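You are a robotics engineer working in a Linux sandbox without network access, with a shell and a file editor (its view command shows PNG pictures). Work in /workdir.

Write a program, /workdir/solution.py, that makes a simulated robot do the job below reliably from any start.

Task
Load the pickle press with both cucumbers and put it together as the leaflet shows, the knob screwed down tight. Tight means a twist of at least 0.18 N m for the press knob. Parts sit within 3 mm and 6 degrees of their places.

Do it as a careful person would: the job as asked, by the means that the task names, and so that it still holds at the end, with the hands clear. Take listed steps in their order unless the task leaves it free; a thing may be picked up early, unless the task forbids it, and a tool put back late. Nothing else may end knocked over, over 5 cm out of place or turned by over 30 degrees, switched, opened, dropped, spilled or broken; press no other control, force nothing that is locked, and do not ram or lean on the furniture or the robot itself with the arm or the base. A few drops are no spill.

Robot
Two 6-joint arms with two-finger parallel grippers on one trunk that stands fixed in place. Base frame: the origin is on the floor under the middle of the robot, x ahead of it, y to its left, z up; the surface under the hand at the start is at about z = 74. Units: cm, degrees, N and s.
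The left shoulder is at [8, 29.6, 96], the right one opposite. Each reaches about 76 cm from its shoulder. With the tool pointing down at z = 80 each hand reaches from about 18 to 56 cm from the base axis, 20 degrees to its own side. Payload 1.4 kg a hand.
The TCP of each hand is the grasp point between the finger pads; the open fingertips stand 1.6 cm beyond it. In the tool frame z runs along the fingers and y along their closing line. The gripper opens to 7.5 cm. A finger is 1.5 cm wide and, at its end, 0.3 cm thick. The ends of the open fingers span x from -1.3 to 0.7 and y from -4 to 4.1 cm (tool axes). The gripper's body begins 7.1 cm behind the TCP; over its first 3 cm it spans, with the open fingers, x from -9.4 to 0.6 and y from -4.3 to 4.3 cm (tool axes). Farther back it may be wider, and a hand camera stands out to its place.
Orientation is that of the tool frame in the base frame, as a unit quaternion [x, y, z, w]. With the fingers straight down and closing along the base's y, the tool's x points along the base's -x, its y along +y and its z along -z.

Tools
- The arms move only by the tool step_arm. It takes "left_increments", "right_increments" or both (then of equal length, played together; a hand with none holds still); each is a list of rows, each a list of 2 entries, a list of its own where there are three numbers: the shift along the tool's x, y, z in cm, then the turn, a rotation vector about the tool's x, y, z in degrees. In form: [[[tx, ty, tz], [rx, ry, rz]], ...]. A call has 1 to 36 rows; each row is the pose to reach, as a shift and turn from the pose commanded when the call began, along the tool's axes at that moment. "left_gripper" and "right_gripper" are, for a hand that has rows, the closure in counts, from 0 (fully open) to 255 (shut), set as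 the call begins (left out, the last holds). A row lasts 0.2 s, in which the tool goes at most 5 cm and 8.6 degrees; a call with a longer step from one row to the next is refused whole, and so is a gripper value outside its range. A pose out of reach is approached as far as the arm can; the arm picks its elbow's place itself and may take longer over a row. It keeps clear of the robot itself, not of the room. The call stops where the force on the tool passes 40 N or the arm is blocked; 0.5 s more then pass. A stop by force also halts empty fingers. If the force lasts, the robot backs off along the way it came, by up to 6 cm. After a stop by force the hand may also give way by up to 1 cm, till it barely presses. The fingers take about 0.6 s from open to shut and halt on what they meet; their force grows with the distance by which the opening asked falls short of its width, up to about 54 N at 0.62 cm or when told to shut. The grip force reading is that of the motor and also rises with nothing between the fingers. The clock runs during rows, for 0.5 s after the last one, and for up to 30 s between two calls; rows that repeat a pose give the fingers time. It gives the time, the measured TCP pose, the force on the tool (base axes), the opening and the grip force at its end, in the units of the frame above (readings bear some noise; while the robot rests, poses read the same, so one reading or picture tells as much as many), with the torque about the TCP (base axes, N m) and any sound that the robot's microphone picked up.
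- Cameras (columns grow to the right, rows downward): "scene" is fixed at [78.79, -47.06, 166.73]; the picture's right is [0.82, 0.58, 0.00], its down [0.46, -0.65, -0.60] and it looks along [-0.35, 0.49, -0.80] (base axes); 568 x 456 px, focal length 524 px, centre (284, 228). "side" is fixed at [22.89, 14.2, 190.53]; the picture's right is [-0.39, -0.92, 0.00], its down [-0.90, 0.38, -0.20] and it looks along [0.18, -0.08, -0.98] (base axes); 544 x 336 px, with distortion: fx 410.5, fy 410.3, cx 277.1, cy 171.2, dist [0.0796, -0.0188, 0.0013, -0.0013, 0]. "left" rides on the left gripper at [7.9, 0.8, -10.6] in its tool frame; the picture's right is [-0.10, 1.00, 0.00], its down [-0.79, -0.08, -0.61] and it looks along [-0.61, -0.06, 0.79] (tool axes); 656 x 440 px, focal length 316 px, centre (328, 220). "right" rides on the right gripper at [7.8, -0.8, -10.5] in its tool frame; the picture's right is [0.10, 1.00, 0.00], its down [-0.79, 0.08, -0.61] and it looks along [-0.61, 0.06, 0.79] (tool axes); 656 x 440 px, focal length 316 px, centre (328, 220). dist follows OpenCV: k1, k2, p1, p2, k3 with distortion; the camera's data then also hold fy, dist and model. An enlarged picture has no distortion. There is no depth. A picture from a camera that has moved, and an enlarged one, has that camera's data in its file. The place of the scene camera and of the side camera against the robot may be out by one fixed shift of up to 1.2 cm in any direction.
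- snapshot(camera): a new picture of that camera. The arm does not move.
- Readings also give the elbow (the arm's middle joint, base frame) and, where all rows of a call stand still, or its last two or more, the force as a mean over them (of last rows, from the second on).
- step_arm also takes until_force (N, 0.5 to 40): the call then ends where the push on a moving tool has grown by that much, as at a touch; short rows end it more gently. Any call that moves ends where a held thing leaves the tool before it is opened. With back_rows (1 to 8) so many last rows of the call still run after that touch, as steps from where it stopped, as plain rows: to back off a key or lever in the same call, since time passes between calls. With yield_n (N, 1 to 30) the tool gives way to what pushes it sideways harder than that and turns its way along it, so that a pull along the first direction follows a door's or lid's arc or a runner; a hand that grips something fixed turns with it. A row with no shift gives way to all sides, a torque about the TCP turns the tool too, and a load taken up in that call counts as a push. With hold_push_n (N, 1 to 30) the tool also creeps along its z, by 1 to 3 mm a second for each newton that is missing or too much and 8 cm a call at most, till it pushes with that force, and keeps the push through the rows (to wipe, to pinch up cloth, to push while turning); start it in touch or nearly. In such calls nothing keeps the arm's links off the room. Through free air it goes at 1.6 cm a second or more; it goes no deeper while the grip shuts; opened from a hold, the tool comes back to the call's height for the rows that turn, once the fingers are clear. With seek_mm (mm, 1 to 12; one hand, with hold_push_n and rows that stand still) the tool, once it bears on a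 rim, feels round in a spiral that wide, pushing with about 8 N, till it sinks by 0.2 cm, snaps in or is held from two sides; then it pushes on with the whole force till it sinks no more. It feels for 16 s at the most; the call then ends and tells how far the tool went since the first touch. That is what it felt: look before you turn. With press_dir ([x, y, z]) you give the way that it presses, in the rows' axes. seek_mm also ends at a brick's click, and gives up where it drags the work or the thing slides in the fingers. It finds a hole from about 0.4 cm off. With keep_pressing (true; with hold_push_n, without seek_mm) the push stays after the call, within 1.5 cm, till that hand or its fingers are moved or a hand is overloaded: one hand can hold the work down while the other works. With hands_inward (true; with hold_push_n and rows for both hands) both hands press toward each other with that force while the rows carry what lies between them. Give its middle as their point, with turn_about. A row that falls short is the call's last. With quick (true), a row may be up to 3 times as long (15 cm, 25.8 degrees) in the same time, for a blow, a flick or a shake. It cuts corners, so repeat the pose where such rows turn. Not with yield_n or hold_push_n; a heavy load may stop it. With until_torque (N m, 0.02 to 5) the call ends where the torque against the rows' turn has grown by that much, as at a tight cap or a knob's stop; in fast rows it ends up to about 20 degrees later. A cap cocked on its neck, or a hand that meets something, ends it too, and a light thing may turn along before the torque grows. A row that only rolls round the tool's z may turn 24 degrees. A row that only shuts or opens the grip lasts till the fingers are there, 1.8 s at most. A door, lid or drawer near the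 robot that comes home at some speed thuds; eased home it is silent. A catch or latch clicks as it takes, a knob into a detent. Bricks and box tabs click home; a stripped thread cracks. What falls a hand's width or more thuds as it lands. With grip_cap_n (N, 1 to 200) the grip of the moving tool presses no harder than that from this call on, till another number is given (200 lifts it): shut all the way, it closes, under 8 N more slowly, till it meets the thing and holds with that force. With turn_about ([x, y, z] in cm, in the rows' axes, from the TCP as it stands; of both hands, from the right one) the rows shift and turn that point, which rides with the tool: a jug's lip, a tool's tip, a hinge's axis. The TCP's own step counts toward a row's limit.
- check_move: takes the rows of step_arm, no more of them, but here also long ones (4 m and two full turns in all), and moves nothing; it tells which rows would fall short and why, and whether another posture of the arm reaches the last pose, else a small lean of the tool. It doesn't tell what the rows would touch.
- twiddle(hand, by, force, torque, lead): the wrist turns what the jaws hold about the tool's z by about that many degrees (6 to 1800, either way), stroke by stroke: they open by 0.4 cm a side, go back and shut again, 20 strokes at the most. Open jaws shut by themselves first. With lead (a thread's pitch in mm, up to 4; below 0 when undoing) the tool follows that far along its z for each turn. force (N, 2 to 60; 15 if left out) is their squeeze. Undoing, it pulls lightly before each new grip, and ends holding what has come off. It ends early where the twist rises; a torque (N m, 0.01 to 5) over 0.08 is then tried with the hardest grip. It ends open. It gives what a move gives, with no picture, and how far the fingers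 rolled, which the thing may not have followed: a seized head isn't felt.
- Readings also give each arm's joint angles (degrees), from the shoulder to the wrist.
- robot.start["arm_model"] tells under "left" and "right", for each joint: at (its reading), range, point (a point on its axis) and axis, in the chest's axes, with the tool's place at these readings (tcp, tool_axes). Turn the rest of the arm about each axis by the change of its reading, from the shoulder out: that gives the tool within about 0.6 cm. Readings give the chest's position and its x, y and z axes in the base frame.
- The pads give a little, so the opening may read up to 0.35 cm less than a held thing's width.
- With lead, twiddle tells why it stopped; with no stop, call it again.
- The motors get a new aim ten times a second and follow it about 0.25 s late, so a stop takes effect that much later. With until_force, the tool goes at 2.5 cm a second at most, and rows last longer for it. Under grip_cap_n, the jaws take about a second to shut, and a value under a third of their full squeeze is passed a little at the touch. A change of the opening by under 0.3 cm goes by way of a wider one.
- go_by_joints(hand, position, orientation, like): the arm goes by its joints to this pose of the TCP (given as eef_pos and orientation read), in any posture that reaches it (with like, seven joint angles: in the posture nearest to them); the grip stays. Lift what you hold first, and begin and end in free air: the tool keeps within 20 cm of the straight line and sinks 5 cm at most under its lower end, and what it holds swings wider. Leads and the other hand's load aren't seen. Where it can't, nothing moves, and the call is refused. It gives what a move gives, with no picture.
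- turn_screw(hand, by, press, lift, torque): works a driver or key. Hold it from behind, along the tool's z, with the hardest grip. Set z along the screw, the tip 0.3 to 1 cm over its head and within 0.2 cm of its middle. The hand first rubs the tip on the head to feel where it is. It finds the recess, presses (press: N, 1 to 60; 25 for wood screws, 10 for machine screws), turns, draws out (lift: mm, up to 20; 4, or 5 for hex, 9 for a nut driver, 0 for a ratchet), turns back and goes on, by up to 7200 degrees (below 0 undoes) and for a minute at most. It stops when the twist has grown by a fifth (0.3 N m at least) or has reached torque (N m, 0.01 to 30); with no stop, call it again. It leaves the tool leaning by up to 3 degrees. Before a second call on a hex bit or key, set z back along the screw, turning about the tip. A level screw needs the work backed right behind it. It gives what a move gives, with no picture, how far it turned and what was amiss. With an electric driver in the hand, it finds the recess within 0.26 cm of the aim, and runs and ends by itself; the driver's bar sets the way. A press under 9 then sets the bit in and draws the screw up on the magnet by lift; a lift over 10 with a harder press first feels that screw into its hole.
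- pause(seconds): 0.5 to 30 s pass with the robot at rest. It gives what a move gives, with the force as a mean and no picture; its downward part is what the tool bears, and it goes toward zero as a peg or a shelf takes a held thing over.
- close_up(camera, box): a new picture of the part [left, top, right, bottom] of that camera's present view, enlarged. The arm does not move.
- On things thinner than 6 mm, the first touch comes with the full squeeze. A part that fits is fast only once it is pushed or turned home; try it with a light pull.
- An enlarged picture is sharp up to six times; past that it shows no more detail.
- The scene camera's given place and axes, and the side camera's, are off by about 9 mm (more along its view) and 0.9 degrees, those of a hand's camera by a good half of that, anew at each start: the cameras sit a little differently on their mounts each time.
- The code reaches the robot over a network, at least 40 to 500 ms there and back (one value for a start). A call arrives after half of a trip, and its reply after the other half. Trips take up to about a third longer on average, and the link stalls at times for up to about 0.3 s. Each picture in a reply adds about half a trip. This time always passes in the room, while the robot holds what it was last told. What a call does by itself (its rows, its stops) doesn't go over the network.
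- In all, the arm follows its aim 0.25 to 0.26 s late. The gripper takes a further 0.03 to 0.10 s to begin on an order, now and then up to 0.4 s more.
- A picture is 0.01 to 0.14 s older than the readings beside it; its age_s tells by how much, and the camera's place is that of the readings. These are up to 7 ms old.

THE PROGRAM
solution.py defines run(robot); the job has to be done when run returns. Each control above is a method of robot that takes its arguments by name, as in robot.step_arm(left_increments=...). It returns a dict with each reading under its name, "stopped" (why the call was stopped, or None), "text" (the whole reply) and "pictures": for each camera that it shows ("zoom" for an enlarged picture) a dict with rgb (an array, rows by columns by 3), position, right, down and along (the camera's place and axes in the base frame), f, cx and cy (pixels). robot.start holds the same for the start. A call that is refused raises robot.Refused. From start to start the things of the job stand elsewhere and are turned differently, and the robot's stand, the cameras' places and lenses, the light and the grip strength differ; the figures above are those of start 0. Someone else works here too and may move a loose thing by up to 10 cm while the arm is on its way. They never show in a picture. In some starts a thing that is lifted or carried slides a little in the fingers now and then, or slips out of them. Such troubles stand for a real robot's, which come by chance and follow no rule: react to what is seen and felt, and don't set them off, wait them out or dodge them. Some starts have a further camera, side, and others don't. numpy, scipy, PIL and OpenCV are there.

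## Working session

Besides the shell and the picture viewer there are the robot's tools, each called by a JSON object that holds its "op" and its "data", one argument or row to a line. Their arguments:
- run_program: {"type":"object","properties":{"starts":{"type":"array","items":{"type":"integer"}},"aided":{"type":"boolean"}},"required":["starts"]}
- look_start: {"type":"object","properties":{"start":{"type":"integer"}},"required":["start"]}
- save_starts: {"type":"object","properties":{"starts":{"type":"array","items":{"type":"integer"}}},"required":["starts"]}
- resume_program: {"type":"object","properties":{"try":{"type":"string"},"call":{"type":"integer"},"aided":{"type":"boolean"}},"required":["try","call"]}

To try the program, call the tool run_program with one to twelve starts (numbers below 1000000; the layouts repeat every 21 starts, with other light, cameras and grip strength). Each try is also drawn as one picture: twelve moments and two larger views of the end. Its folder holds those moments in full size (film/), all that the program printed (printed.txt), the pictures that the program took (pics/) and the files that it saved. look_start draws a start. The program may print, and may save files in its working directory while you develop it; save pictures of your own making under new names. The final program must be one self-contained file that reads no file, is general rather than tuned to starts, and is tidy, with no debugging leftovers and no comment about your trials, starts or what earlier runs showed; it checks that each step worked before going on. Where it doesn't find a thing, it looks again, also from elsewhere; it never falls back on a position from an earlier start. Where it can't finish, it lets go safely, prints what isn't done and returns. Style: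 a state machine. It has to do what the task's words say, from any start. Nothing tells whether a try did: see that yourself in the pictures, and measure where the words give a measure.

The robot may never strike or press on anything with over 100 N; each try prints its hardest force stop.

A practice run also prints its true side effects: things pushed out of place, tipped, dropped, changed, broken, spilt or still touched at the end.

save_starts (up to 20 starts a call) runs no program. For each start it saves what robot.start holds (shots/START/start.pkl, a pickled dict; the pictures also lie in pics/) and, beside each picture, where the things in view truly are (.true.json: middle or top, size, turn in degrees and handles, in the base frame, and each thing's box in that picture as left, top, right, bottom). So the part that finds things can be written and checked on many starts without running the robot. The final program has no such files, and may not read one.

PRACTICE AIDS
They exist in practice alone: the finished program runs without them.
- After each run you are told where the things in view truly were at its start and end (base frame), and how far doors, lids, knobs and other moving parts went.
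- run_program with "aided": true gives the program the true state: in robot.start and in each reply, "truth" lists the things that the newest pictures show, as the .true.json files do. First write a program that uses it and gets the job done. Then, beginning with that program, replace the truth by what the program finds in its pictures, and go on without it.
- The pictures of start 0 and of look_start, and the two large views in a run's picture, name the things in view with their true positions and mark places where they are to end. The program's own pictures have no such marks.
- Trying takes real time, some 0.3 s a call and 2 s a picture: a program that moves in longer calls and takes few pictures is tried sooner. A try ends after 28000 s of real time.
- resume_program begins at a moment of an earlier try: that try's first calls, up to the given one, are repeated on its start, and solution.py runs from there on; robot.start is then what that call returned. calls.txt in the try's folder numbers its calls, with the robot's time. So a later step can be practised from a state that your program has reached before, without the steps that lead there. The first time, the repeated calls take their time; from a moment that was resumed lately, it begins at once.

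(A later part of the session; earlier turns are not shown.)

```bash
cd /workdir && cat src/b_view.py src/c_models.py src/d_fit.py
```

```text
# ---------------------------------------------------------------- pictures

LIGHT, DARK, GREY, RED, YELLOW, GREEN, PALE, RIDGE, EITHER = range(9)
WOOD = np.array([1.0, 0.75, 0.5], np.float32)


class View:
    """A picture with its camera's pose, split into one channel for each kind of surface."""

    def __init__(self, picture, frame, gain=None):
        self.frame = frame
        self.f = picture["f"]
        self.centre = np.array([picture["cx"], picture["cy"]]) - 0.5
        self.rgb = np.ascontiguousarray(picture["rgb"])
        if picture.get("dist") is not None:
            matrix = np.array([[self.f, 0, self.centre[0]], [0, self.f, self.centre[1]], [0, 0, 1]])
            self.rgb = cv2.undistort(self.rgb, matrix, np.array(picture["dist"], float))
        self.size = np.array(self.rgb.shape[1::-1])
        self.hidden = np.zeros(self.rgb.shape[:2], np.uint8)
        self.gain = self.balance_on_table() if gain is None else gain
        r, g, b = self.planes = cv2.split(cv2.GaussianBlur(self.rgb * self.gain, (0, 0), 0.8))
        light = 0.2 * r + 0.4 * g + 0.6 * b
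        grey = 3.0 * np.clip((g - r) / (r + 0.1), -0.45, 0.1)
        self.channels = [light, -light, grey, 0.8 * (r - 1.5 * g), 0.9 * g + 0.1 * r - 1.5 * b,
                         2.0 * (g - 0.55 * r - 0.6 * b), 1.5 * b - 0.5 * r, light, light]

    def balance_on_table(self):
        """Colour gains that bring the table top to a fixed shade."""
        x, y = np.meshgrid(np.arange(24, 66, 0.7), np.arange(-45, 65, 0.7))
        pixels = self.project(np.c_[x.ravel(), y.ravel(), np.full(x.size, TABLE_Z)])
        u, v = pixels[self.shows(pixels)].astype(int).T
        colours = self.rgb[v, u].astype(np.float32) + 1
        r, g, b = colours.T
        wood = colours[(r > 70) & (g > 0.58 * r) & (g < 0.9 * r) & (b > 0.4 * g) & (b < 0.8 * g)]
        return WOOD / np.median(wood, axis=0) if len(wood) > 50 else np.full(3, 1 / 150, np.float32)

    @property
    def eye(self):
        return self.frame[:3, 3]

    def project(self, points):
        local = (np.asarray(points, float) - self.eye) @ self.frame[:3, :3]
        return local[..., :2] / np.maximum(local[..., 2:], 0.05) * self.f + self.centre

    def on_level(self, pixels, z):
        """Where the rays through these pixels meet the height z."""
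        flat = (np.asarray(pixels, float) - self.centre) / self.f
        rays = np.concatenate([flat, np.ones_like(flat[..., :1])], axis=-1) @ self.frame[:3, :3].T
        return self.eye + rays * (z - self.eye[2]) / np.minimum(rays[..., 2:], -1e-3)

    def scale(self, point):
        """Pixels to the cm at this point."""
        return self.f / max((point - self.eye) @ self.frame[:3, 2], 1.0)

    def shows(self, pixels, margin=2):
        inside = np.all((pixels >= margin) & (pixels <= self.size - 1 - margin), axis=-1)
        at = np.clip(pixels, 0, self.size - 1).astype(int)
        return inside & (self.hidden[at[..., 1], at[..., 0]] == 0)

    def hide(self, corners, margin=0.0):
        """Mark the part of the picture that a convex body covers."""
        corners = corners[(corners - self.eye) @ self.frame[:3, 2] > 1.0]
        if len(corners) >= 3:
            hull = cv2.convexHull(self.project(corners).round().astype(np.int32))
            width = int(np.clip(2 * margin * self.scale(corners.mean(axis=0)), 1, 200))
            cv2.fillConvexPoly(self.hidden, hull, 1)
            cv2.polylines(self.hidden, [hull], True, 1, width)


def sample(image, pixels):
    """Interpolated values of an image at an array of pixels of any shape."""
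    flat = pixels.reshape(len(pixels), -1, 2).astype(np.float32)
    values = cv2.remap(image, flat, None, cv2.INTER_LINEAR, borderMode=cv2.BORDER_REPLICATE)
    return values.reshape(pixels.shape[:-1])


# ---------------------------------------------------------------- outlines of the parts
# An outline is an array of edge samples for a given eye, one to a row: point, tangent, the
# way in which the channel falls, channel, and whether the eye can see the sample.

D = dict(tub_l=9.49, tub_w=6.735, tub_h=5.9, tub_r=1.3, tub_t=0.24, post_r=0.585, post_h=10.0, tip_r=0.48, rib1=1.4, rib2=5.0, rib_z=0.77,
         foot_in=0.14, foot_z=0.19,
         plate_l=8.7, plate_w=5.95, plate_t=0.4, dot_r=0.16, hub_r=1.3, hub_h=2.8, bore=0.645, bore_z=2.8,
         lid_l=9.7, lid_w=6.95, lip_in=0.62, lip_end=1.5, lid_z0=0.63, lid_z1=0.81, collar_r=2.0, collar_h=2.2, lid_bore=1.275, lid_bore_z=2.15,
         sleeve_r=1.184, sleeve_h=2.8, sl_bevel=0.08, sl_bore=0.672, sl_bore_z=2.7,
         knob_r=2.441, knob_lobe=0.125, knob_z0=1.73, knob_z1=3.2, knob_b1=0.16, stem_r=1.2, cuke_r=1.28, cuke_l=6.05, cuke_tip=1.9,
         f0x=0.651,f0y=-0.023,f0z=1.336, f1x=0.790,f1y=0.224,f1z=1.247, f2x=0.768,f2y=0.725,f2z=-1.440, f3x=0.810,f3y=2.294,f3z=-5.280, f4x=0.506,f4y=2.494,f4z=-6.448,
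         f5x=-0.713,f5y=-0.046,f5z=0.968,f6x=-5.315,f6y=0.183,f6z=-4.544)


def edge(points, tangents, outward, channel, seen=True):
    rows = np.empty((len(points), 11))
    rows[:, 0:3], rows[:, 3:6], rows[:, 6:9] = points, tangents, outward
    rows[:, 9], rows[:, 10] = channel, seen
    return rows


def line(start, end, outward, channel, count, seen=True):
    start, end = np.array(start, float), np.array(end, float)
    along = (np.arange(count)[:, None] + 0.5) / count
    return edge(start + along * (end - start), unit(end - start), outward, channel, seen)


def circle(radius, count, lobe=0.0):
    """Points and outward normals of a level circle, or of a six-lobed one."""
    angle = (np.arange(count) + 0.5) * 2 * np.pi / count
    radial = np.c_[np.cos(angle), np.sin(angle), np.zeros(count)]
    radii = (radius + lobe * np.cos(6 * angle))[:, None]
    slope = (6 * lobe * np.sin(6 * angle))[:, None]
    return radial * radii, unit(radial * radii + np.cross(UP, radial) * slope)


def rectangle(half_length, half_width, corner=0.3):
    """Points and outward normals of a level rectangle's sides, without the corners."""
    points, normals = [], []
    for sign in (-1, 1):
        for x in np.linspace(corner - half_length, half_length - corner, 22):
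            points.append([x, sign * half_width, 0])
            normals.append([0, sign, 0])
        for y in np.linspace(corner - half_width, half_width - corner, 16):
            points.append([sign * half_length, y, 0])
            normals.append([sign, 0, 0])
    return np.array(points), np.array(normals, float)


def facing(shape, eye):
    points, normals = shape
    return np.sum((eye - points) * normals, axis=1) > 0


def ring(shape, z, channel, seen=True, sign=1):
    points, normals = shape
    return edge(points + z * UP, np.cross(UP, normals), sign * normals, channel, seen)


def prism(shape, bottom, top, channel, eye):
    """The level edges of an upright prism's silhouette."""
    near = facing(shape, eye)
    return np.vstack([ring(shape, bottom, channel, near == (eye[2] > bottom)),
                      ring(shape, top, channel, near != (eye[2] > top))])


def flanks(radius, bottom, top, channel, eye, count):
    """The two upright edges of a cylinder's silhouette."""
    spread = np.degrees(np.arccos(min(radius / max(norm(eye[:2]), 1e-6), 1.0)))
    sides = [rot_z(bearing(eye) + sign * spread)[:, 0] for sign in (-1, 1)]
    return np.vstack([line(radius * side + bottom * UP, radius * side + top * UP, side, channel, count,
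                           spread > 30) for side in sides])


def under(rows, eye, z, half_size, round_cover=False):
    """Hide the samples that a level cover at the height z keeps from the eye."""
    points = rows[:, :3]
    crossing = (points + (eye - points) * ((z - points[:, 2]) / (eye[2] - points[:, 2] + 1e-9))[:, None])[:, :2]
    reach = np.linalg.norm(crossing / half_size, ord=2 if round_cover else np.inf, axis=1)
    rows[:, 10] *= ~((points[:, 2] < z) & (eye[2] > z) & (reach < 1))
    return rows


def post_outline(eye, bottom, channel=EITHER):
    tip = circle(D["tip_r"], 16)
    return np.vstack([flanks(D["post_r"], bottom, 9.7, channel, eye, 12),
                      ring(tip, D["post_h"], PALE, tip[1] @ unit(eye * [1, 1, 0]) < -0.6)])


def wall_outline(eye):
    outer = rectangle(D["tub_l"], D["tub_w"], 1.5)
    inner = rectangle(D["tub_l"] - D["tub_t"], D["tub_w"] - D["tub_t"], 1.5)
    foot = rectangle(D["tub_l"] - D["foot_in"], D["tub_w"] - D["foot_in"], 1.5)
    near = facing(outer, eye)
    steep = np.sum((eye - outer[0]) * outer[1], axis=1) < 0.1 * eye[2]
    return np.vstack([ring(outer, D["tub_h"], GREY, ~near), ring(inner, D["tub_h"], EITHER, ~steep, -1),
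                      ring(foot, D["foot_z"], GREY, ~steep)[::2]])


def tub_outline(eye):
    ribs = [line([-6, y, D["rib_z"]], [6, y, D["rib_z"]], [0, 1, 0], RIDGE, 12)
            for y in (-D["rib2"], -D["rib1"], D["rib1"], D["rib2"])]
    return np.vstack([wall_outline(eye), post_outline(eye, 2.0)] + ribs)


def plate_outline(eye):
    dots = np.array([(1.8 * i, 1.8 * j + 0.9, 0) for i in range(-4, 5) for j in range(-3, 3)
                     if abs(i) > 1 or j not in (-1, 0)])
    points, normals = circle(D["dot_r"], 4)
    holes = (dots[:, None] + points).reshape(-1, 3), np.tile(normals, (len(dots), 1))
    holes = under(ring(holes, D["plate_t"], DARK, norm(eye) < 60), eye, D["hub_h"], D["hub_r"] + 0.2, True)
    return np.vstack([ring(rectangle(D["plate_l"], D["plate_w"]), D["plate_t"], LIGHT),
                      ring(circle(D["bore"], 16), D["bore_z"], DARK), holes])


def lid_outline(eye):
    """Seen from low down, the lip under the lid's near edges stands out below them."""
    points, normals = shape = rectangle(D["lid_l"], D["lid_w"])
    near = facing(shape, eye)
    low = facing((points + D["lid_z0"] * UP, normals * D["lid_z0"] - UP * D["lip_in"]), eye)
    lip = rectangle(D["lid_l"] - D["lip_in"], D["lid_w"] - D["lip_in"], D["lip_end"])
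    return np.vstack([ring(shape, D["lid_z1"], RED, ~near), ring(shape, D["lid_z0"], RED, near & ~low),
                      ring(lip, 0, RED, low), ring(circle(D["lid_bore"], 32), D["lid_bore_z"], RED, norm(eye) > 35, -1)])


def bevelled(shape, z, bevel, way, channel, eye):
    """The silhouette at an upright prism's bevelled top (way 1) or foot (way -1)."""
    points, normals = shape
    on_end = facing((points + z * UP, normals + way * UP), eye) != (way > 0)
    points = points - bevel * np.where(on_end[:, None], normals, way * UP)
    return ring((points, normals), z, channel, facing(shape, eye) != (way > 0))


def sleeve_outline(eye):
    """Close to the hand, the sleeve's top mirrors it and shows no colour."""
    shape, far = circle(D["sleeve_r"], 40), norm(eye) > 21
    top = [bevelled(shape, D["sleeve_h"], D["sl_bevel"], 1, YELLOW, eye),
           ring(circle(D["sl_bore"], 24), D["sl_bore_z"], YELLOW, True, -1)]
    return np.vstack([bevelled(shape, 0, D["sl_bevel"], -1, YELLOW, eye),
                      flanks(D["sleeve_r"], 0.1, 2.7 if far else 1.3, YELLOW, eye, 10)] + (top if far else []))


def knob_outline(eye):
    stem, head = circle(D["stem_r"], 32), circle(D["knob_r"], 72, D["knob_lobe"])
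    below = np.vstack([ring(stem, 0, GREY, facing(stem, eye)), flanks(D["stem_r"], 0.1, 1.8, GREY, eye, 6)])
    return np.vstack([ring(head, D["knob_z0"], PALE, facing(head, eye)),
                      bevelled(head, D["knob_z1"], D["knob_b1"], 1, PALE, eye),
                      under(below, eye, D["knob_z0"], 2.65, True)])


def cucumber_outline(eye):
    side = unit(np.cross([1, 0, 0], eye))
    toward = np.cross(side, [1, 0, 0])
    offset = min(D["cuke_r"] / norm(eye[1:]), 0.9)
    tip = np.array([D["cuke_tip"], D["cuke_r"], D["cuke_r"]])
    angle = np.radians(np.linspace(-60, 60, 7))[:, None]
    rows = []
    for sign in (-1, 1):
        out = sign * side * np.sqrt(1 - offset ** 2) + toward * offset
        end = np.array([sign * D["cuke_l"], 0, 0])
        rows.append(line(D["cuke_r"] * out - end, D["cuke_r"] * out + end, out, GREEN, 20))
        sight = unit((eye - end) / tip)
        cap = sign * np.cos(angle) * np.cross(sight, side) + np.sin(angle) * side
        rows.append(edge(end + tip * cap, tip * np.cross(sight, cap), cap, GREEN))
    return np.vstack(rows)


def finger_outline(opening):
    rows = []
    for sign in (-1, 1):
        v = [np.array([D[f"f{i}x"], sign * (D[f"f{i}y"] + opening / 2), D[f"f{i}z"]]) for i in range(7)]
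        out = np.array([0, sign, 0])
        rows += [line(v[0], v[1], [1, 0, 1], DARK, 4), line(v[1], v[2], out, DARK, 14), line(v[2], v[3], out, DARK, 14),
                 line(v[3], v[4], out, DARK, 4), line(v[0], v[5], -out, DARK, 8), line(v[5], v[6], -out, DARK, 14)]
    return np.vstack(rows)


# ---------------------------------------------------------------- fitting outlines to pictures

class Fit:
    """A pose found in pictures, with the share of the outline in view and the share of that which matched."""

    def __init__(self, frame, match=0.0, in_view=0.0, spread=None):
        self.frame, self.match, self.in_view = frame, match, in_view
        self.spread = np.full(6, np.inf) if spread is None else spread

    def merit(self):
        return self.match * np.sqrt(self.in_view)

    def good(self, match=0.6, in_view=0.45):
        return self.match >= match and self.in_view >= in_view


def projected_outline(view, outline, frame):
    """Points, channels, pixels and outward pixel normals of the samples that face the camera."""
    rows = outline(apply(inv(frame), view.eye))
    rows = rows[rows[:, 10] > 0]
    pixels = view.project(apply(frame, rows[:, :3]))
    along = unit(view.project(apply(frame, rows[:, :3] + 0.02 * rows[:, 3:6])) - pixels)
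    outward = view.project(apply(frame, rows[:, :3] + 0.02 * rows[:, 6:9])) - pixels
    normals = np.c_[-along[:, 1], along[:, 0]]
    normals *= np.where(np.sum(normals * outward, axis=1) < 0, -1, 1)[:, None]
    return rows[:, :3], rows[:, 9].astype(int), pixels, normals


def find_edges(view, outline, frame, reach):
    """Search across the outline, up to reach pixels each way, for the edge that each sample stands for."""
    points, channels, pixels, normals = projected_outline(view, outline, frame)
    offsets = np.arange(-np.ceil(reach) - 1, np.ceil(reach) + 2)
    along = np.c_[-normals[:, 1], normals[:, 0]]
    grid = (pixels[:, None, None] + offsets[None, :, None, None] * normals[:, None, None]
            + np.array([-2.0, 0, 2.0])[None, None, :, None] * along[:, None, None])
    response = np.zeros((len(points), len(offsets)))
    for channel in np.unique(channels):
        pick = channels == channel
        image, at, across = view.channels[channel], grid[pick], normals[pick, None, None]
        if channel == RIDGE:
            width = max(2.0, 0.25 * view.scale(frame[:3, 3]))
            sides = [sample(image, at + sign * width * across).mean(axis=2) for sign in (-1, 1)]
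            response[pick] = sample(image, at).mean(axis=2) - 0.5 * (np.maximum(*sides) + np.mean(sides, axis=0))
        else:
            response[pick] = (sample(image, at - 1.2 * across) - sample(image, at + 1.2 * across)).mean(axis=2)
    response[channels == EITHER] = np.abs(response[channels == EITHER])
    middle = response[:, 1:-1]
    peaks = (middle >= response[:, :-2]) & (middle > response[:, 2:])
    best = np.argmax(middle * peaks * np.exp(-0.7 * (offsets[1:-1] / reach) ** 2), axis=1)
    index = np.arange(len(points))
    before, peak, after = (response[index, best + k] for k in range(3))
    shift = offsets[best + 1] + np.clip(0.5 * (after - before) / np.maximum(2 * peak - before - after, 1e-6), -1, 1)
    targets = pixels + shift[:, None] * normals
    in_view = view.shows(pixels)
    found = in_view & view.shows(targets) & peaks[index, best] & (peak > 0.025)
    return points[found], targets[found], normals[found], np.minimum(peak[found] / 0.08, 1.0), in_view


def slack_of(outline):
    """How far (cm) the edges may seem off: a cucumber's glossy rim mirrors what is behind it."""
    return 0.08 if outline(np.ones(3))[0, 9] == GREEN else 0.005


def solve_pose(matches, frame, prior, sigma, slack):
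    """Robust least squares on matches (view, points, pixels, normals, weights, tolerance in pixels).

    All edges of a view may lie too far in or out together, by about slack cm.
    """
    stiffness = np.diag(1 / np.asarray(sigma, float) ** 2)
    for _ in range(4):
        hessian, gradient = stiffness.copy(), stiffness @ difference(prior, frame)
        for view, points, targets, normals, weights, tolerance in matches:
            world = apply(frame, points)
            local = (world - view.eye) @ view.frame[:3, :3]
            depth = np.maximum(local[:, 2:], 0.5)
            slope = np.c_[normals, -np.sum(normals * local[:, :2] / depth, axis=1)] * view.f / depth
            slope = slope @ view.frame[:3, :3].T
            jacobian = np.c_[slope, np.radians(np.cross(world - frame[:3, 3], slope))]
            residual = np.sum((targets - view.project(world)) * normals, axis=1)
            bias = 0.0
            for _ in range(2):
                weight = weights / tolerance ** 2 / (1 + ((residual - bias) / tolerance) ** 2) ** 2
                total = weight.sum() + 1 / (slack * view.scale(frame[:3, 3])) ** 2
                bias = weight @ residual / total
            common = weight @ jacobian
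            hessian += jacobian.T @ (jacobian * weight[:, None]) - np.outer(common, common) / total
            gradient += jacobian.T @ ((residual - bias) * weight)
        frame = nudged(frame, np.linalg.solve(hessian, gradient))
    return frame, np.sqrt(np.diag(np.linalg.inv(hessian)))


def refine(views, outline, guess, sigma, reach=0.6):
    """Pull the outline onto the edges within reach (cm) of it; sigma is how well the guess is known."""
    frame, spread = guess, None
    for share in (1.0, 0.8, 0.55, 0.35, 0.2, 0.1, 0.0):
        matches = []
        for view in views:
            scale = view.scale(frame[:3, 3])
            pixels = float(np.clip(max(share * reach, 0.055 + slack_of(outline)) * scale, 2.5, 60))
            matches.append((view, *find_edges(view, outline, frame, pixels)[:4], 0.5 * pixels))
        frame, spread = solve_pose(matches, frame, guess, np.asarray(sigma) * (1 + 2 * share), slack_of(outline))
    return judged(views, outline, frame, spread)


def judged(views, outline, frame, spread=None):
    """How well the outline at this pose lies on edges."""
    matched = seen = total = 0
    for view in views:
        tolerance = max(1.2, (0.045 + slack_of(outline)) * view.scale(frame[:3, 3]))
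        points, targets, _, weights, in_view = find_edges(view, outline, frame, 3 * tolerance)
        close = np.linalg.norm(targets - view.project(apply(frame, points)), axis=1) < tolerance
        matched, seen, total = matched + np.sqrt(weights[close]).sum(), seen + in_view.sum(), total + len(in_view)
    return Fit(frame, matched / max(seen, 1), seen / max(total, 1), spread)


def sweep(view, outline, guess, span, step, turns):
    """Try the outline on a level grid round the guess and at each turn; gives the best score and pose."""
    gap = max(1.5, 0.8 * step * view.scale(guess[:3, 3]))
    ticks = np.arange(-np.ceil(span / step), np.ceil(span / step) + 1) * step
    shifts = np.array([[x, y, 0] for x in ticks for y in ticks])
    soft, best = {}, (-np.inf, guess)
    for turn in turns:
        frame = nudged(guess, np.array([0, 0, 0, 0, 0, turn]))
        points, channels, _, normals = (part[::2] for part in projected_outline(view, outline, frame))
        pixels = view.project(apply(frame, points)[:, None] + shifts[None])
        gain = np.zeros(pixels.shape[:2])
        for channel in np.unique(channels):
            if channel not in soft:
                soft[channel] = cv2.GaussianBlur(view.channels[channel], (0, 0), 0.3 * gap)
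            pick = channels == channel
            inner, outer = (sample(soft[channel], pixels[pick] + sign * gap * normals[pick, None]) for sign in (-1, 1))
            gain[pick] = 2 * sample(soft[channel], pixels[pick]) - inner - outer if channel == RIDGE else inner - outer
        gain[channels == EITHER] = np.abs(gain[channels == EITHER])
        shown = view.shows(pixels)
        scores = np.sum(np.tanh(gain / 0.2) * shown, axis=0) / (0.6 * shown.sum(axis=0) + 0.4 * len(points))
        if scores.max() > best[0]:
            best = (float(scores.max()), shifted(frame, shifts[scores.argmax()]))
    return best
```

```bash
cd /workdir && cat src/e_arm.py src/f_calib.py
```

```text
# ---------------------------------------------------------------- the arms

JOINTS = [0, 1, 3, 4, 5, 6]
FULL_OPENING = 7.5
MAX_ROWS = 36
STIFFNESS = np.array([80.0, 80.0, 80.0, 10.0, 10.0, 10.0])    # N m to the radian
FINGERS_DOWN = np.diag([-1.0, 1.0, -1.0])

# What may set the true tool apart from the readings, as mean and spread: joint offsets, sag
# under the arm's weight, backlash, the seat of the arm's base and that of the tool.
ERROR_MEAN = np.r_[np.zeros(6), 0, 0.03, 0.06, 0.2, 0, 0, -0.12, 0, 0, -0.03, -0.08, -0.03, np.zeros(12)]
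ERROR_SIGMA = np.r_[0.6, 0.9, 0.9, 2.4, 1.8, 1.8, 0.01, 0.06, 0.1, 0.15, 0.1, 0.01, np.full(6, 0.05),
                    0.6, 0.5, 0.6, 0.4, 0.9, 0.01, 0.08, 0.08, 0.08, 0.3, 0.3, 0.3]


class Trouble(Exception):
    """A step did not go as it should."""


class Dropped(Trouble):
    """The held thing has left the fingers."""


def angle_about(axis, start, end):
    start, end = (v - axis * (axis @ v) for v in (start, end))
    return np.degrees(np.arctan2(np.linalg.det([axis, start, end]), start @ end))


def tool_axes(heading, tilt):
    """Fingers that close level and point down, swung forward by tilt toward the heading."""
    return rot_z(heading) @ rot([0, -tilt, 0]) @ FINGERS_DOWN


class Chain:
    """Kinematics of one arm: a base turn, three parallel pitches, a wrist swing and a roll."""

    def __init__(self, start, side):
        model = start["arm_model"][side]
        chest = pose(start["chest position"], np.array(start["chest axes"]).T)
        self.home = np.array(model["at"])[JOINTS]
        self.limits = np.array(model["range"])[JOINTS]
        self.points = apply(chest, np.array(model["point"])[JOINTS])
        self.axes = unit(np.array(model["axis"])[JOINTS] @ chest[:3, :3].T)
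        self.tool = pose(apply(chest, model["tcp"]), rot(rotvec(chest[:3, :3] @ np.array(model["tool_axes"]).T)))
        self.base = self.points[0]
        self.wrist = self.points[5] + self.axes[5] * (self.axes[5] @ (self.points[4] - self.points[5]))

    def links(self, joints):
        """Tool pose, and the joints' axes and points."""
        frame, axes, points = np.eye(4), [], []
        for axis, point, angle in zip(self.axes, self.points, joints - self.home):
            axes.append(frame[:3, :3] @ axis)
            points.append(apply(frame, point))
            turn = rot(axis * angle)
            frame = frame @ pose(point - turn @ point, turn)
        return frame @ self.tool, np.array(axes), np.array(points)

    def forward(self, joints):
        return self.links(joints)[0]

    def inverse(self, frame):
        """Joint angles for a tool pose; one that is too far off comes out with the elbow past its stop."""
        turn, pitch, _, _, swing, roll = self.axes
        _, shoulder, elbow, hand, _, _ = self.points
        motion = frame @ inv(self.tool)
        wrist = apply(motion, self.wrist)
        d1 = angle_about(turn, self.wrist - self.base, wrist - self.base)
        back = rot(-d1 * turn)
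        rest, wrist = back @ motion[:3, :3], self.base + back @ (wrist - self.base)
        sideways = np.arcsin(np.clip(pitch @ rest @ roll, -1, 1)) - np.arcsin(pitch @ roll)
        d5 = np.degrees(sideways) * np.sign(np.linalg.det([pitch, swing, roll]))
        swung = rot(d5 * swing)
        total = angle_about(pitch, swung @ roll, rest @ roll)
        pitched = rot(total * pitch)
        d6 = angle_about(roll, swing, (pitched @ swung).T @ rest @ swing)
        upper, lower = elbow - shoulder, hand - elbow
        reach = wrist - pitched @ (self.wrist - hand) - shoulder
        cosine = (reach @ reach - upper @ upper - lower @ lower) / (2 * norm(upper) * norm(lower))
        d3 = np.degrees(np.arccos(np.clip(cosine, -1, 1))) - angle_about(pitch, upper, lower)
        d2 = angle_about(pitch, upper + rot(d3 * pitch) @ lower, reach)
        joints = wrap(self.home + [d1, d2, d3, total - d2 - d3, d5, d6])
        joints[2] -= 100 * max(cosine - 1, 0)
        return joints

    def room(self, joints):
        """Degrees to the nearest joint stop, stretched elbow or shoulder folded back onto the trunk."""
        return min(np.min(joints - self.limits[:, 0]), np.min(self.limits[:, 1] - joints),
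                   0.5 * (joints[2] - 20), joints[1] + 25)


class Arm:
    """One arm with its gripper and camera.  Poses going in and out are true ones, not readings."""

    def __init__(self, link, side):
        self.link, self.side = link, side
        self.sign = 1 if side == "left" else -1
        self.chain = Chain(link.start, side)
        self.errors = ERROR_MEAN.copy()
        self.joints = self.chain.home
        self.play = np.zeros(6)
        self.read(link.start)
        self.command, self.command_known = self.chain.forward(self.joints), True
        self.friction = np.array([0.25, 1.2, 0.7, 0.6, 0.62, 0.62])
        self.droop = np.zeros(6)
        self.heading = np.zeros(6)
        self.given_mount = inv(self.chain.tool) @ camera_frame(link.start["pictures"][side])
        self.mount = self.given_mount
        self.holding = False

    def read(self, reply):
        """Take in a reply; the finely read tool position sharpens the coarsely read joint angles."""
        joints = np.array(reply[self.side + "_joint angles"])[JOINTS]
        frame, axes, points = self.chain.links(joints)
        jacobian = np.radians(np.cross(axes, frame[:3, 3] - points)).T
        miss = reply[self.side + "_eef_pos"] - frame[:3, 3]
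        self.note_joints(joints + jacobian.T @ np.linalg.solve(jacobian @ jacobian.T + 0.05 * np.eye(3), miss))
        self.opening = reply[self.side + "_gripper_width"]
        self.torque = np.array(reply[self.side + "_torque"])

    def note_joints(self, joints):
        self.play = np.clip(self.play + (joints - self.joints) / 0.15, -1, 1)
        self.joints = joints

    def model(self, joints, play, about=None):
        """True tool pose at these readings; with a point, also how its pose changes with each error."""
        frame, axes, points = self.chain.links(joints)
        masses = [(1.2, apply(frame, [-4, 0, -13]), 6), (1.6, 0.25 * points[2] + 0.75 * points[3], 3),
                  (1.4, 0.5 * (points[1] + points[2]), 2)]
        load = sum(0.098 * mass * np.sum(np.cross(UP, at - points) * axes, axis=1) * (np.arange(6) < carried_by)
                   for mass, at, carried_by in masses)
        offset, sag, backlash, base, tool = self.errors.reshape(5, 6)
        seat = pose(self.chain.base)
        frame = (nudged(seat, base) @ inv(seat) @ self.chain.forward(joints + offset + sag * load + backlash * play)
                 @ nudged(np.eye(4), tool))
        if about is None:
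            return frame

        def turns(directions, centres):
            return np.c_[np.radians(np.cross(directions, about - centres)), directions]

        by_joint, own = turns(axes, points), frame[:3, :3].T
        return frame, np.vstack([by_joint, by_joint * load[:, None], by_joint * play[:, None],
                                 np.eye(3, 6), turns(np.eye(3), self.chain.base),
                                 own @ np.eye(3, 6), turns(own, frame[:3, 3])]).T

    @property
    def frame(self):
        return self.model(self.joints, self.play)

    def joints_for(self, frame, play=None, rounds=3):
        aim = frame
        for _ in range(rounds):
            joints = self.chain.inverse(aim)
            truly = self.model(joints, self.play if play is None else play)
            aim = frame @ inv(truly) @ self.chain.forward(joints)
        return self.chain.inverse(aim)

    def reach_to(self, point):
        return norm((point - self.chain.base)[:2])

    def follow(self, path, rest=2, free=True, push=None, **options):
        """Run through joint angles, a row each, leading every joint by its friction.

        In free air, what is still missing at the end corrects the friction and droop.  A push gives
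        for each row a further lead of the joints, with which the tool bears on something.
        """
        aims, anchor, play, last = [], self.joints.copy(), self.play, self.joints
        for index, joints in enumerate(path):
            ahead = path[min(index + 1, len(path) - 1)] - anchor
            step = np.where(np.abs(joints - anchor) > 0.08, joints - anchor, ahead)
            moving = np.abs(step) > 0.08
            self.heading = np.where(moving, np.sign(step), self.heading)
            anchor = np.where(moving, joints, anchor)
            play, last = np.clip(play + (joints - last) / 0.15, -1, 1), joints
            aim = joints + self.heading * self.friction + self.droop + (0 if push is None else push[index])
            aims.append(np.clip(aim, self.chain.limits[:, 0] + 0.3, self.chain.limits[:, 1] - 0.3))
        travelled = np.ptp(np.vstack([self.joints, *path]), axis=0)
        self.send([self.chain.forward(aim) for aim in aims + aims[-1:] * rest], **options)
        if free:
            self.play = play
            miss = np.clip(path[-1] - self.joints, -0.7, 0.7) * (travelled > 0.5)
            self.friction = np.clip(self.friction + 0.2 * miss * self.heading, 0.1, [0.7, 2.0, 1.4, 1.2, 1.1, 1.1])
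            self.droop = np.clip(self.droop + 0.25 * miss, -0.6, 0.6)

    def rows(self, frames):
        steps = [inv(self.command) @ frame for frame in frames]
        return {self.side + "_increments": [[step[:3, 3].tolist(), rotvec(step[:3, :3]).tolist()] for step in steps]}

    def can_follow(self, path):
        """Whether the path keeps clear of the robot itself."""
        frames = [self.chain.forward(joints) for joints in path[::-(len(path) // 12 + 1)][::-1]]
        return "fall short" not in self.link.call("check_move", **self.rows(frames))["text"]

    def send(self, frames, **options):
        step = difference(frames[0], self.command)
        count = int(max(norm(step[:3]) / 3, norm(step[3:]) / 6)) + 1
        frames = [nudged(self.command, step * k / count) for k in range(1, count)] + frames
        for first in range(0, len(frames), MAX_ROWS):
            batch = frames[first:first + MAX_ROWS]
            reply = self.link.call("step_arm", **self.rows(batch), **options)
            self.command = batch[-1]
            if reply["stopped"] or "out of reach" in reply["text"]:
                note("STOP", reply["stopped"], [l for l in reply["text"].split("\n") if "out of reach" in l])
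                self.command_known = False
                self.regain_command()
                self.check_hold(reply)
                raise Trouble(f"the {self.side} arm stopped short ({reply['stopped'] or 'out of reach'})")
            self.check_hold(reply)

    def check_hold(self, reply):
        if self.holding and (self.opening < 0.25 or "left the tool" in (reply["stopped"] or "")):
            self.holding = False
            raise Dropped(f"it slipped out of the {self.side} hand")

    def regain_command(self):
        """After a stop it is unknown what pose the arm is commanded to; make it the one in which it stands."""
        self.link.call("pause", seconds=0.5)
        self.command, self.heading = self.chain.forward(self.joints), np.zeros(6)
        with suppress(Trouble):
            reply = self.link.call("go_by_joints", hand=self.side, position=self.command[:3, 3].tolist(),
                                   orientation=Rotation.from_matrix(self.command[:3, :3]).as_quat().tolist(),
                                   like=np.insert(self.joints, 2, 0).tolist())
            self.command_known = not reply["stopped"]
        note("  regained", self.command_known)

    def swing_path(self, start, goal):
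        """Rows along a straight run in joint space, eased at both ends."""
        probes = [self.chain.forward(start + share * (goal - start)) for share in np.linspace(0, 1, 7)]
        steps = np.array([difference(b, a) for a, b in zip(probes, probes[1:])])
        rows = 6 * max(np.linalg.norm(steps[:, :3], axis=1).max() / 3.2,
                       np.linalg.norm(steps[:, 3:], axis=1).max() / 6.0, np.abs(goal - start).max() / 48)
        ticks = np.arange(int(np.ceil(rows)) + 3) + 0.3
        speed = np.minimum(np.minimum(ticks, ticks[::-1]) / 2, 1)
        return [start + share * (goal - start) for share in np.cumsum(speed) / speed.sum()]

    def line_path(self, start, goal, speed):
        step = difference(goal, start)
        count = max(2, int(np.ceil(max(norm(step[:3]) / (0.2 * speed), norm(step[3:]) / 3.0))))
        path = [self.joints_for(nudged(start, step * (k + 1) / count)) for k in range(count)]
        if min(self.chain.room(joints) for joints in path) < -2:
            raise Trouble(f"the {self.side} arm cannot reach that far")
        return path

    def line_to(self, goal, speed=5.0, start=None, **options):
        self.follow(self.line_path(self.frame if start is None else start, goal, speed), **options)

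    def home_in(self, start, goal, speed=2.0, last=1.2):
        """Go along a line, halting shortly before its end to make up for what the joints lag by then."""
        step = difference(start, goal)
        halt = nudged(goal, step * last / norm(step[:3]))
        path = self.line_path(start, halt, speed)
        self.follow(path, rest=1, free=False)
        lag = np.clip(path[-1] - self.joints, -0.8, 0.8)
        path = self.line_path(halt, goal, speed)
        self.follow(path, free=False, push=[lag] * len(path))

    def bearing_down(self, joints, force):
        """The lead of the joints with which the tool presses straight down with that force."""
        frame, axes, points = self.chain.links(joints)
        return np.degrees(-0.01 * force * np.cross(axes, frame[:3, 3] - points)[:, 2] / STIFFNESS)

    def shoulder_step(self, joints, rise):
        """The turn of the shoulder alone that makes the tool rise that much."""
        frame, axes, points = self.chain.links(joints)
        return np.eye(6)[1] * np.degrees(rise / np.cross(axes[1], frame[:3, 3] - points[1])[2])

    def poised(self, goal, height):
        """The pose at that height from which a dip leads to the goal."""
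        joints = self.joints_for(goal)
        return self.model(joints + self.shoulder_step(joints, height), self.play)

    def trim(self, goal, point, tolerance=0.04, tries=8):
        """Aim by the wrist alone, so that a dip of the shoulder will bring a point of the tool to its goal.

        The joints stick and slip, so each try takes a run-up, and only with the joints that are still off.
        """
        for remaining in range(tries, -1, -1):
            place = apply(self.frame, point)
            frame, change = self.model(self.joints, self.play, place)
            miss = np.r_[apply(goal, point) - place, difference(goal, frame)[5]]
            step = np.zeros(6)
            step[3:] = np.linalg.solve(change[np.ix_([0, 1, 2, 5], [1, 3, 4, 5])], miss)[1:]
            note("   trim", miss.round(2), step[3:].round(2))
            step *= np.abs(step) * [0, 0, 0, 0.31, 0.31, 0.16] > tolerance
            self.heading = np.zeros(6)
            if not step.any() or not remaining:
                return
            if np.abs(step).max() > 5:
                raise Trouble(f"the {self.side} hand is held off its way")
            joints, run_up = self.joints + step, np.sign(step) * np.maximum(np.abs(step), 0.6)
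            self.follow([joints - share * run_up for share in (1, 1, 0.7, 0.4, 0.2, 0)], rest=1)

    def dip(self, depth):
        """Lower the tool by the shoulder alone, which keeps the other joints stuck where they were trimmed."""
        step = self.shoulder_step(self.joints, -depth)
        self.follow([self.joints + share * step for share in np.linspace(0, 1, 7)[1:]], free=False)

    def relax(self):
        """Command the arm to where it stands, so that it pushes on nothing."""
        self.heading = np.zeros(6)
        self.follow([self.joints], rest=0, free=False)

    def set_opening(self, opening, rows=3, **options):
        closure = int(np.clip(round(255 * (1 - opening / FULL_OPENING)), 0, 255))
        self.holding = False
        self.send([self.command] * rows, **{self.side + "_gripper": closure}, **options)

    def squeeze(self, force):
        self.set_opening(0.0, rows=7, grip_cap_n=force)

    def bodies(self):
        """Corners of the convex pieces of the hand and the arm."""
        frame, points = self.frame, self.chain.links(self.joints)[2]
        limb = box_corners((-3.5, -3.5, -3.5), (3.5, 3.5, 3.5))
        return ([apply(frame, piece) for piece in hand_pieces(self.opening)]
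                + [np.vstack([points[k] + limb, points[k + 1] + limb]) for k in (1, 2, 3)])


def hand_pieces(opening):
    """Corners of the hand's convex pieces in the tool frame: two for each finger, their rail, wrist and camera."""
    finger = np.array([(0.8, -0.05, 1.5), (0.8, 0.3, 1.5), (-0.8, -0.05, 1.2), (-0.8, 0.3, 1.2),
                       (0.8, 0, -1.4), (0.8, 0.8, -1.4), (-2.9, 0, -1.4), (-2.9, 0.8, -1.4),
                       (0.8, 2.4, -5.3), (0.6, 2.6, -6.5), (0.6, 0, -6.5), (-7.0, 0, -6.5), (-9.4, 0.5, -5.5),
                       (-9.4, 2.5, -5.5)]) + [0, opening / 2, 0]
    camera = np.array([(-1, 0.5, -11.7), (-1, 0.5, -13), (8.9, 2.1, -9.9), (10.2, 2.1, -11.8), (8.4, 2.1, -13.3)])
    return [piece * [1, sign, 1] for sign in (-1, 1) for piece in (finger[:8], finger[4:])] + [
        box_corners((-9.4, -4.5, -10.5), (0.6, 4.5, -6.5)), box_corners((-7.8, -3.3, -24), (-1.2, 3.3, -10)),
        np.vstack([camera, camera * [1, -1, 1]])]


def box_corners(low, high):
    return np.array(np.meshgrid(*zip(low, high)), float).reshape(3, -1).T


def camera_frame(picture):
    return pose(picture["position"], rot(rotvec(np.array([picture[k] for k in ("right", "down", "along")]).T)))


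class Link:
    """The robot's controls; keeps the arms' readings fresh."""

    def __init__(self, robot):
        self.robot, self.start = robot, robot.start
        self.arms = {side: Arm(self, side) for side in ("left", "right")}

    def call(self, control, **arguments):
        count_call()
        try:
            reply = getattr(self.robot, control)(**arguments)
        except self.robot.Refused as refusal:
            raise Trouble(f"{control} was refused: {refusal}") from None
        keep_truth(reply)
        if "left_eef_pos" in reply:
            for arm in self.arms.values():
                arm.read(reply)
        return reply


# ---------------------------------------------------------------- calibrating the arms

class Calibration:
    """Finds the arms' errors: seen from any posture, a resting part has to come out level and in one place."""

    def __init__(self, arms):
        self.arms = list(arms)
        self.marks = []
        self.sightings = []

    def new_mark(self, frame, height):
        """Enter a part that rests level at a known height; gives its number."""
        rest = levelled(frame)
        rest[2, 3] = height
        self.marks.append([rest, rest.copy()])
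        return len(self.marks) - 1

    def count(self, arm):
        return sum(sighting[1] is arm for sighting in self.sightings)

    def add(self, mark, arm, posture, in_tool, spread):
        far = max(1.0, norm(in_tool[:3, 3] - arm.mount[:3, 3]) / 22)
        sigma = np.hypot(np.array([0.06, 0.06, 0.06, 0.2, 0.2, 0.25]) * far, 2 * spread)
        self.sightings.append((mark, arm, *posture, in_tool, sigma))
        for leniency in (30.0, 8.0, 3.0, 3.0):
            self.improve(leniency)

    def improve(self, leniency):
        count = len(ERROR_MEAN)
        size = 2 * count + 6 * len(self.marks)
        rows = [np.eye(2 * count, size) / np.tile(ERROR_SIGMA, 2)[:, None]]
        misses = [(ERROR_MEAN - arm.errors) / ERROR_SIGMA for arm in self.arms]

        def enter(block, miss, sigma):
            weight = 1 / (sigma * np.sqrt(1 + np.mean((miss / sigma) ** 2) / leniency ** 2))
            rows.append(block * weight[:, None])
            misses.append(miss * weight)

        for mark, (rest, frame) in enumerate(self.marks):
            enter(np.eye(6, size, 2 * count + 6 * mark), difference(rest, frame),
                  np.array([30, 30, 0.04, 0.1, 0.1, 90]))
        for mark, arm, joints, play, in_tool, sigma in self.sightings:
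            frame = self.marks[mark][1]
            tool, change = arm.model(joints, play, frame[:3, 3])
            block = -np.eye(6, size, 2 * count + 6 * mark)
            first = count * self.arms.index(arm)
            block[:, first:first + count] = change
            enter(block, difference(frame, tool @ in_tool), sigma)
        matrix = np.vstack(rows)
        step = np.linalg.solve(matrix.T @ matrix, matrix.T @ np.concatenate(misses))
        for arm, part in zip(self.arms, step[:2 * count].reshape(2, -1)):
            arm.errors += part
        for entry, part in zip(self.marks, step[2 * count:].reshape(-1, 6)):
            entry[1] = nudged(entry[1], part)
```

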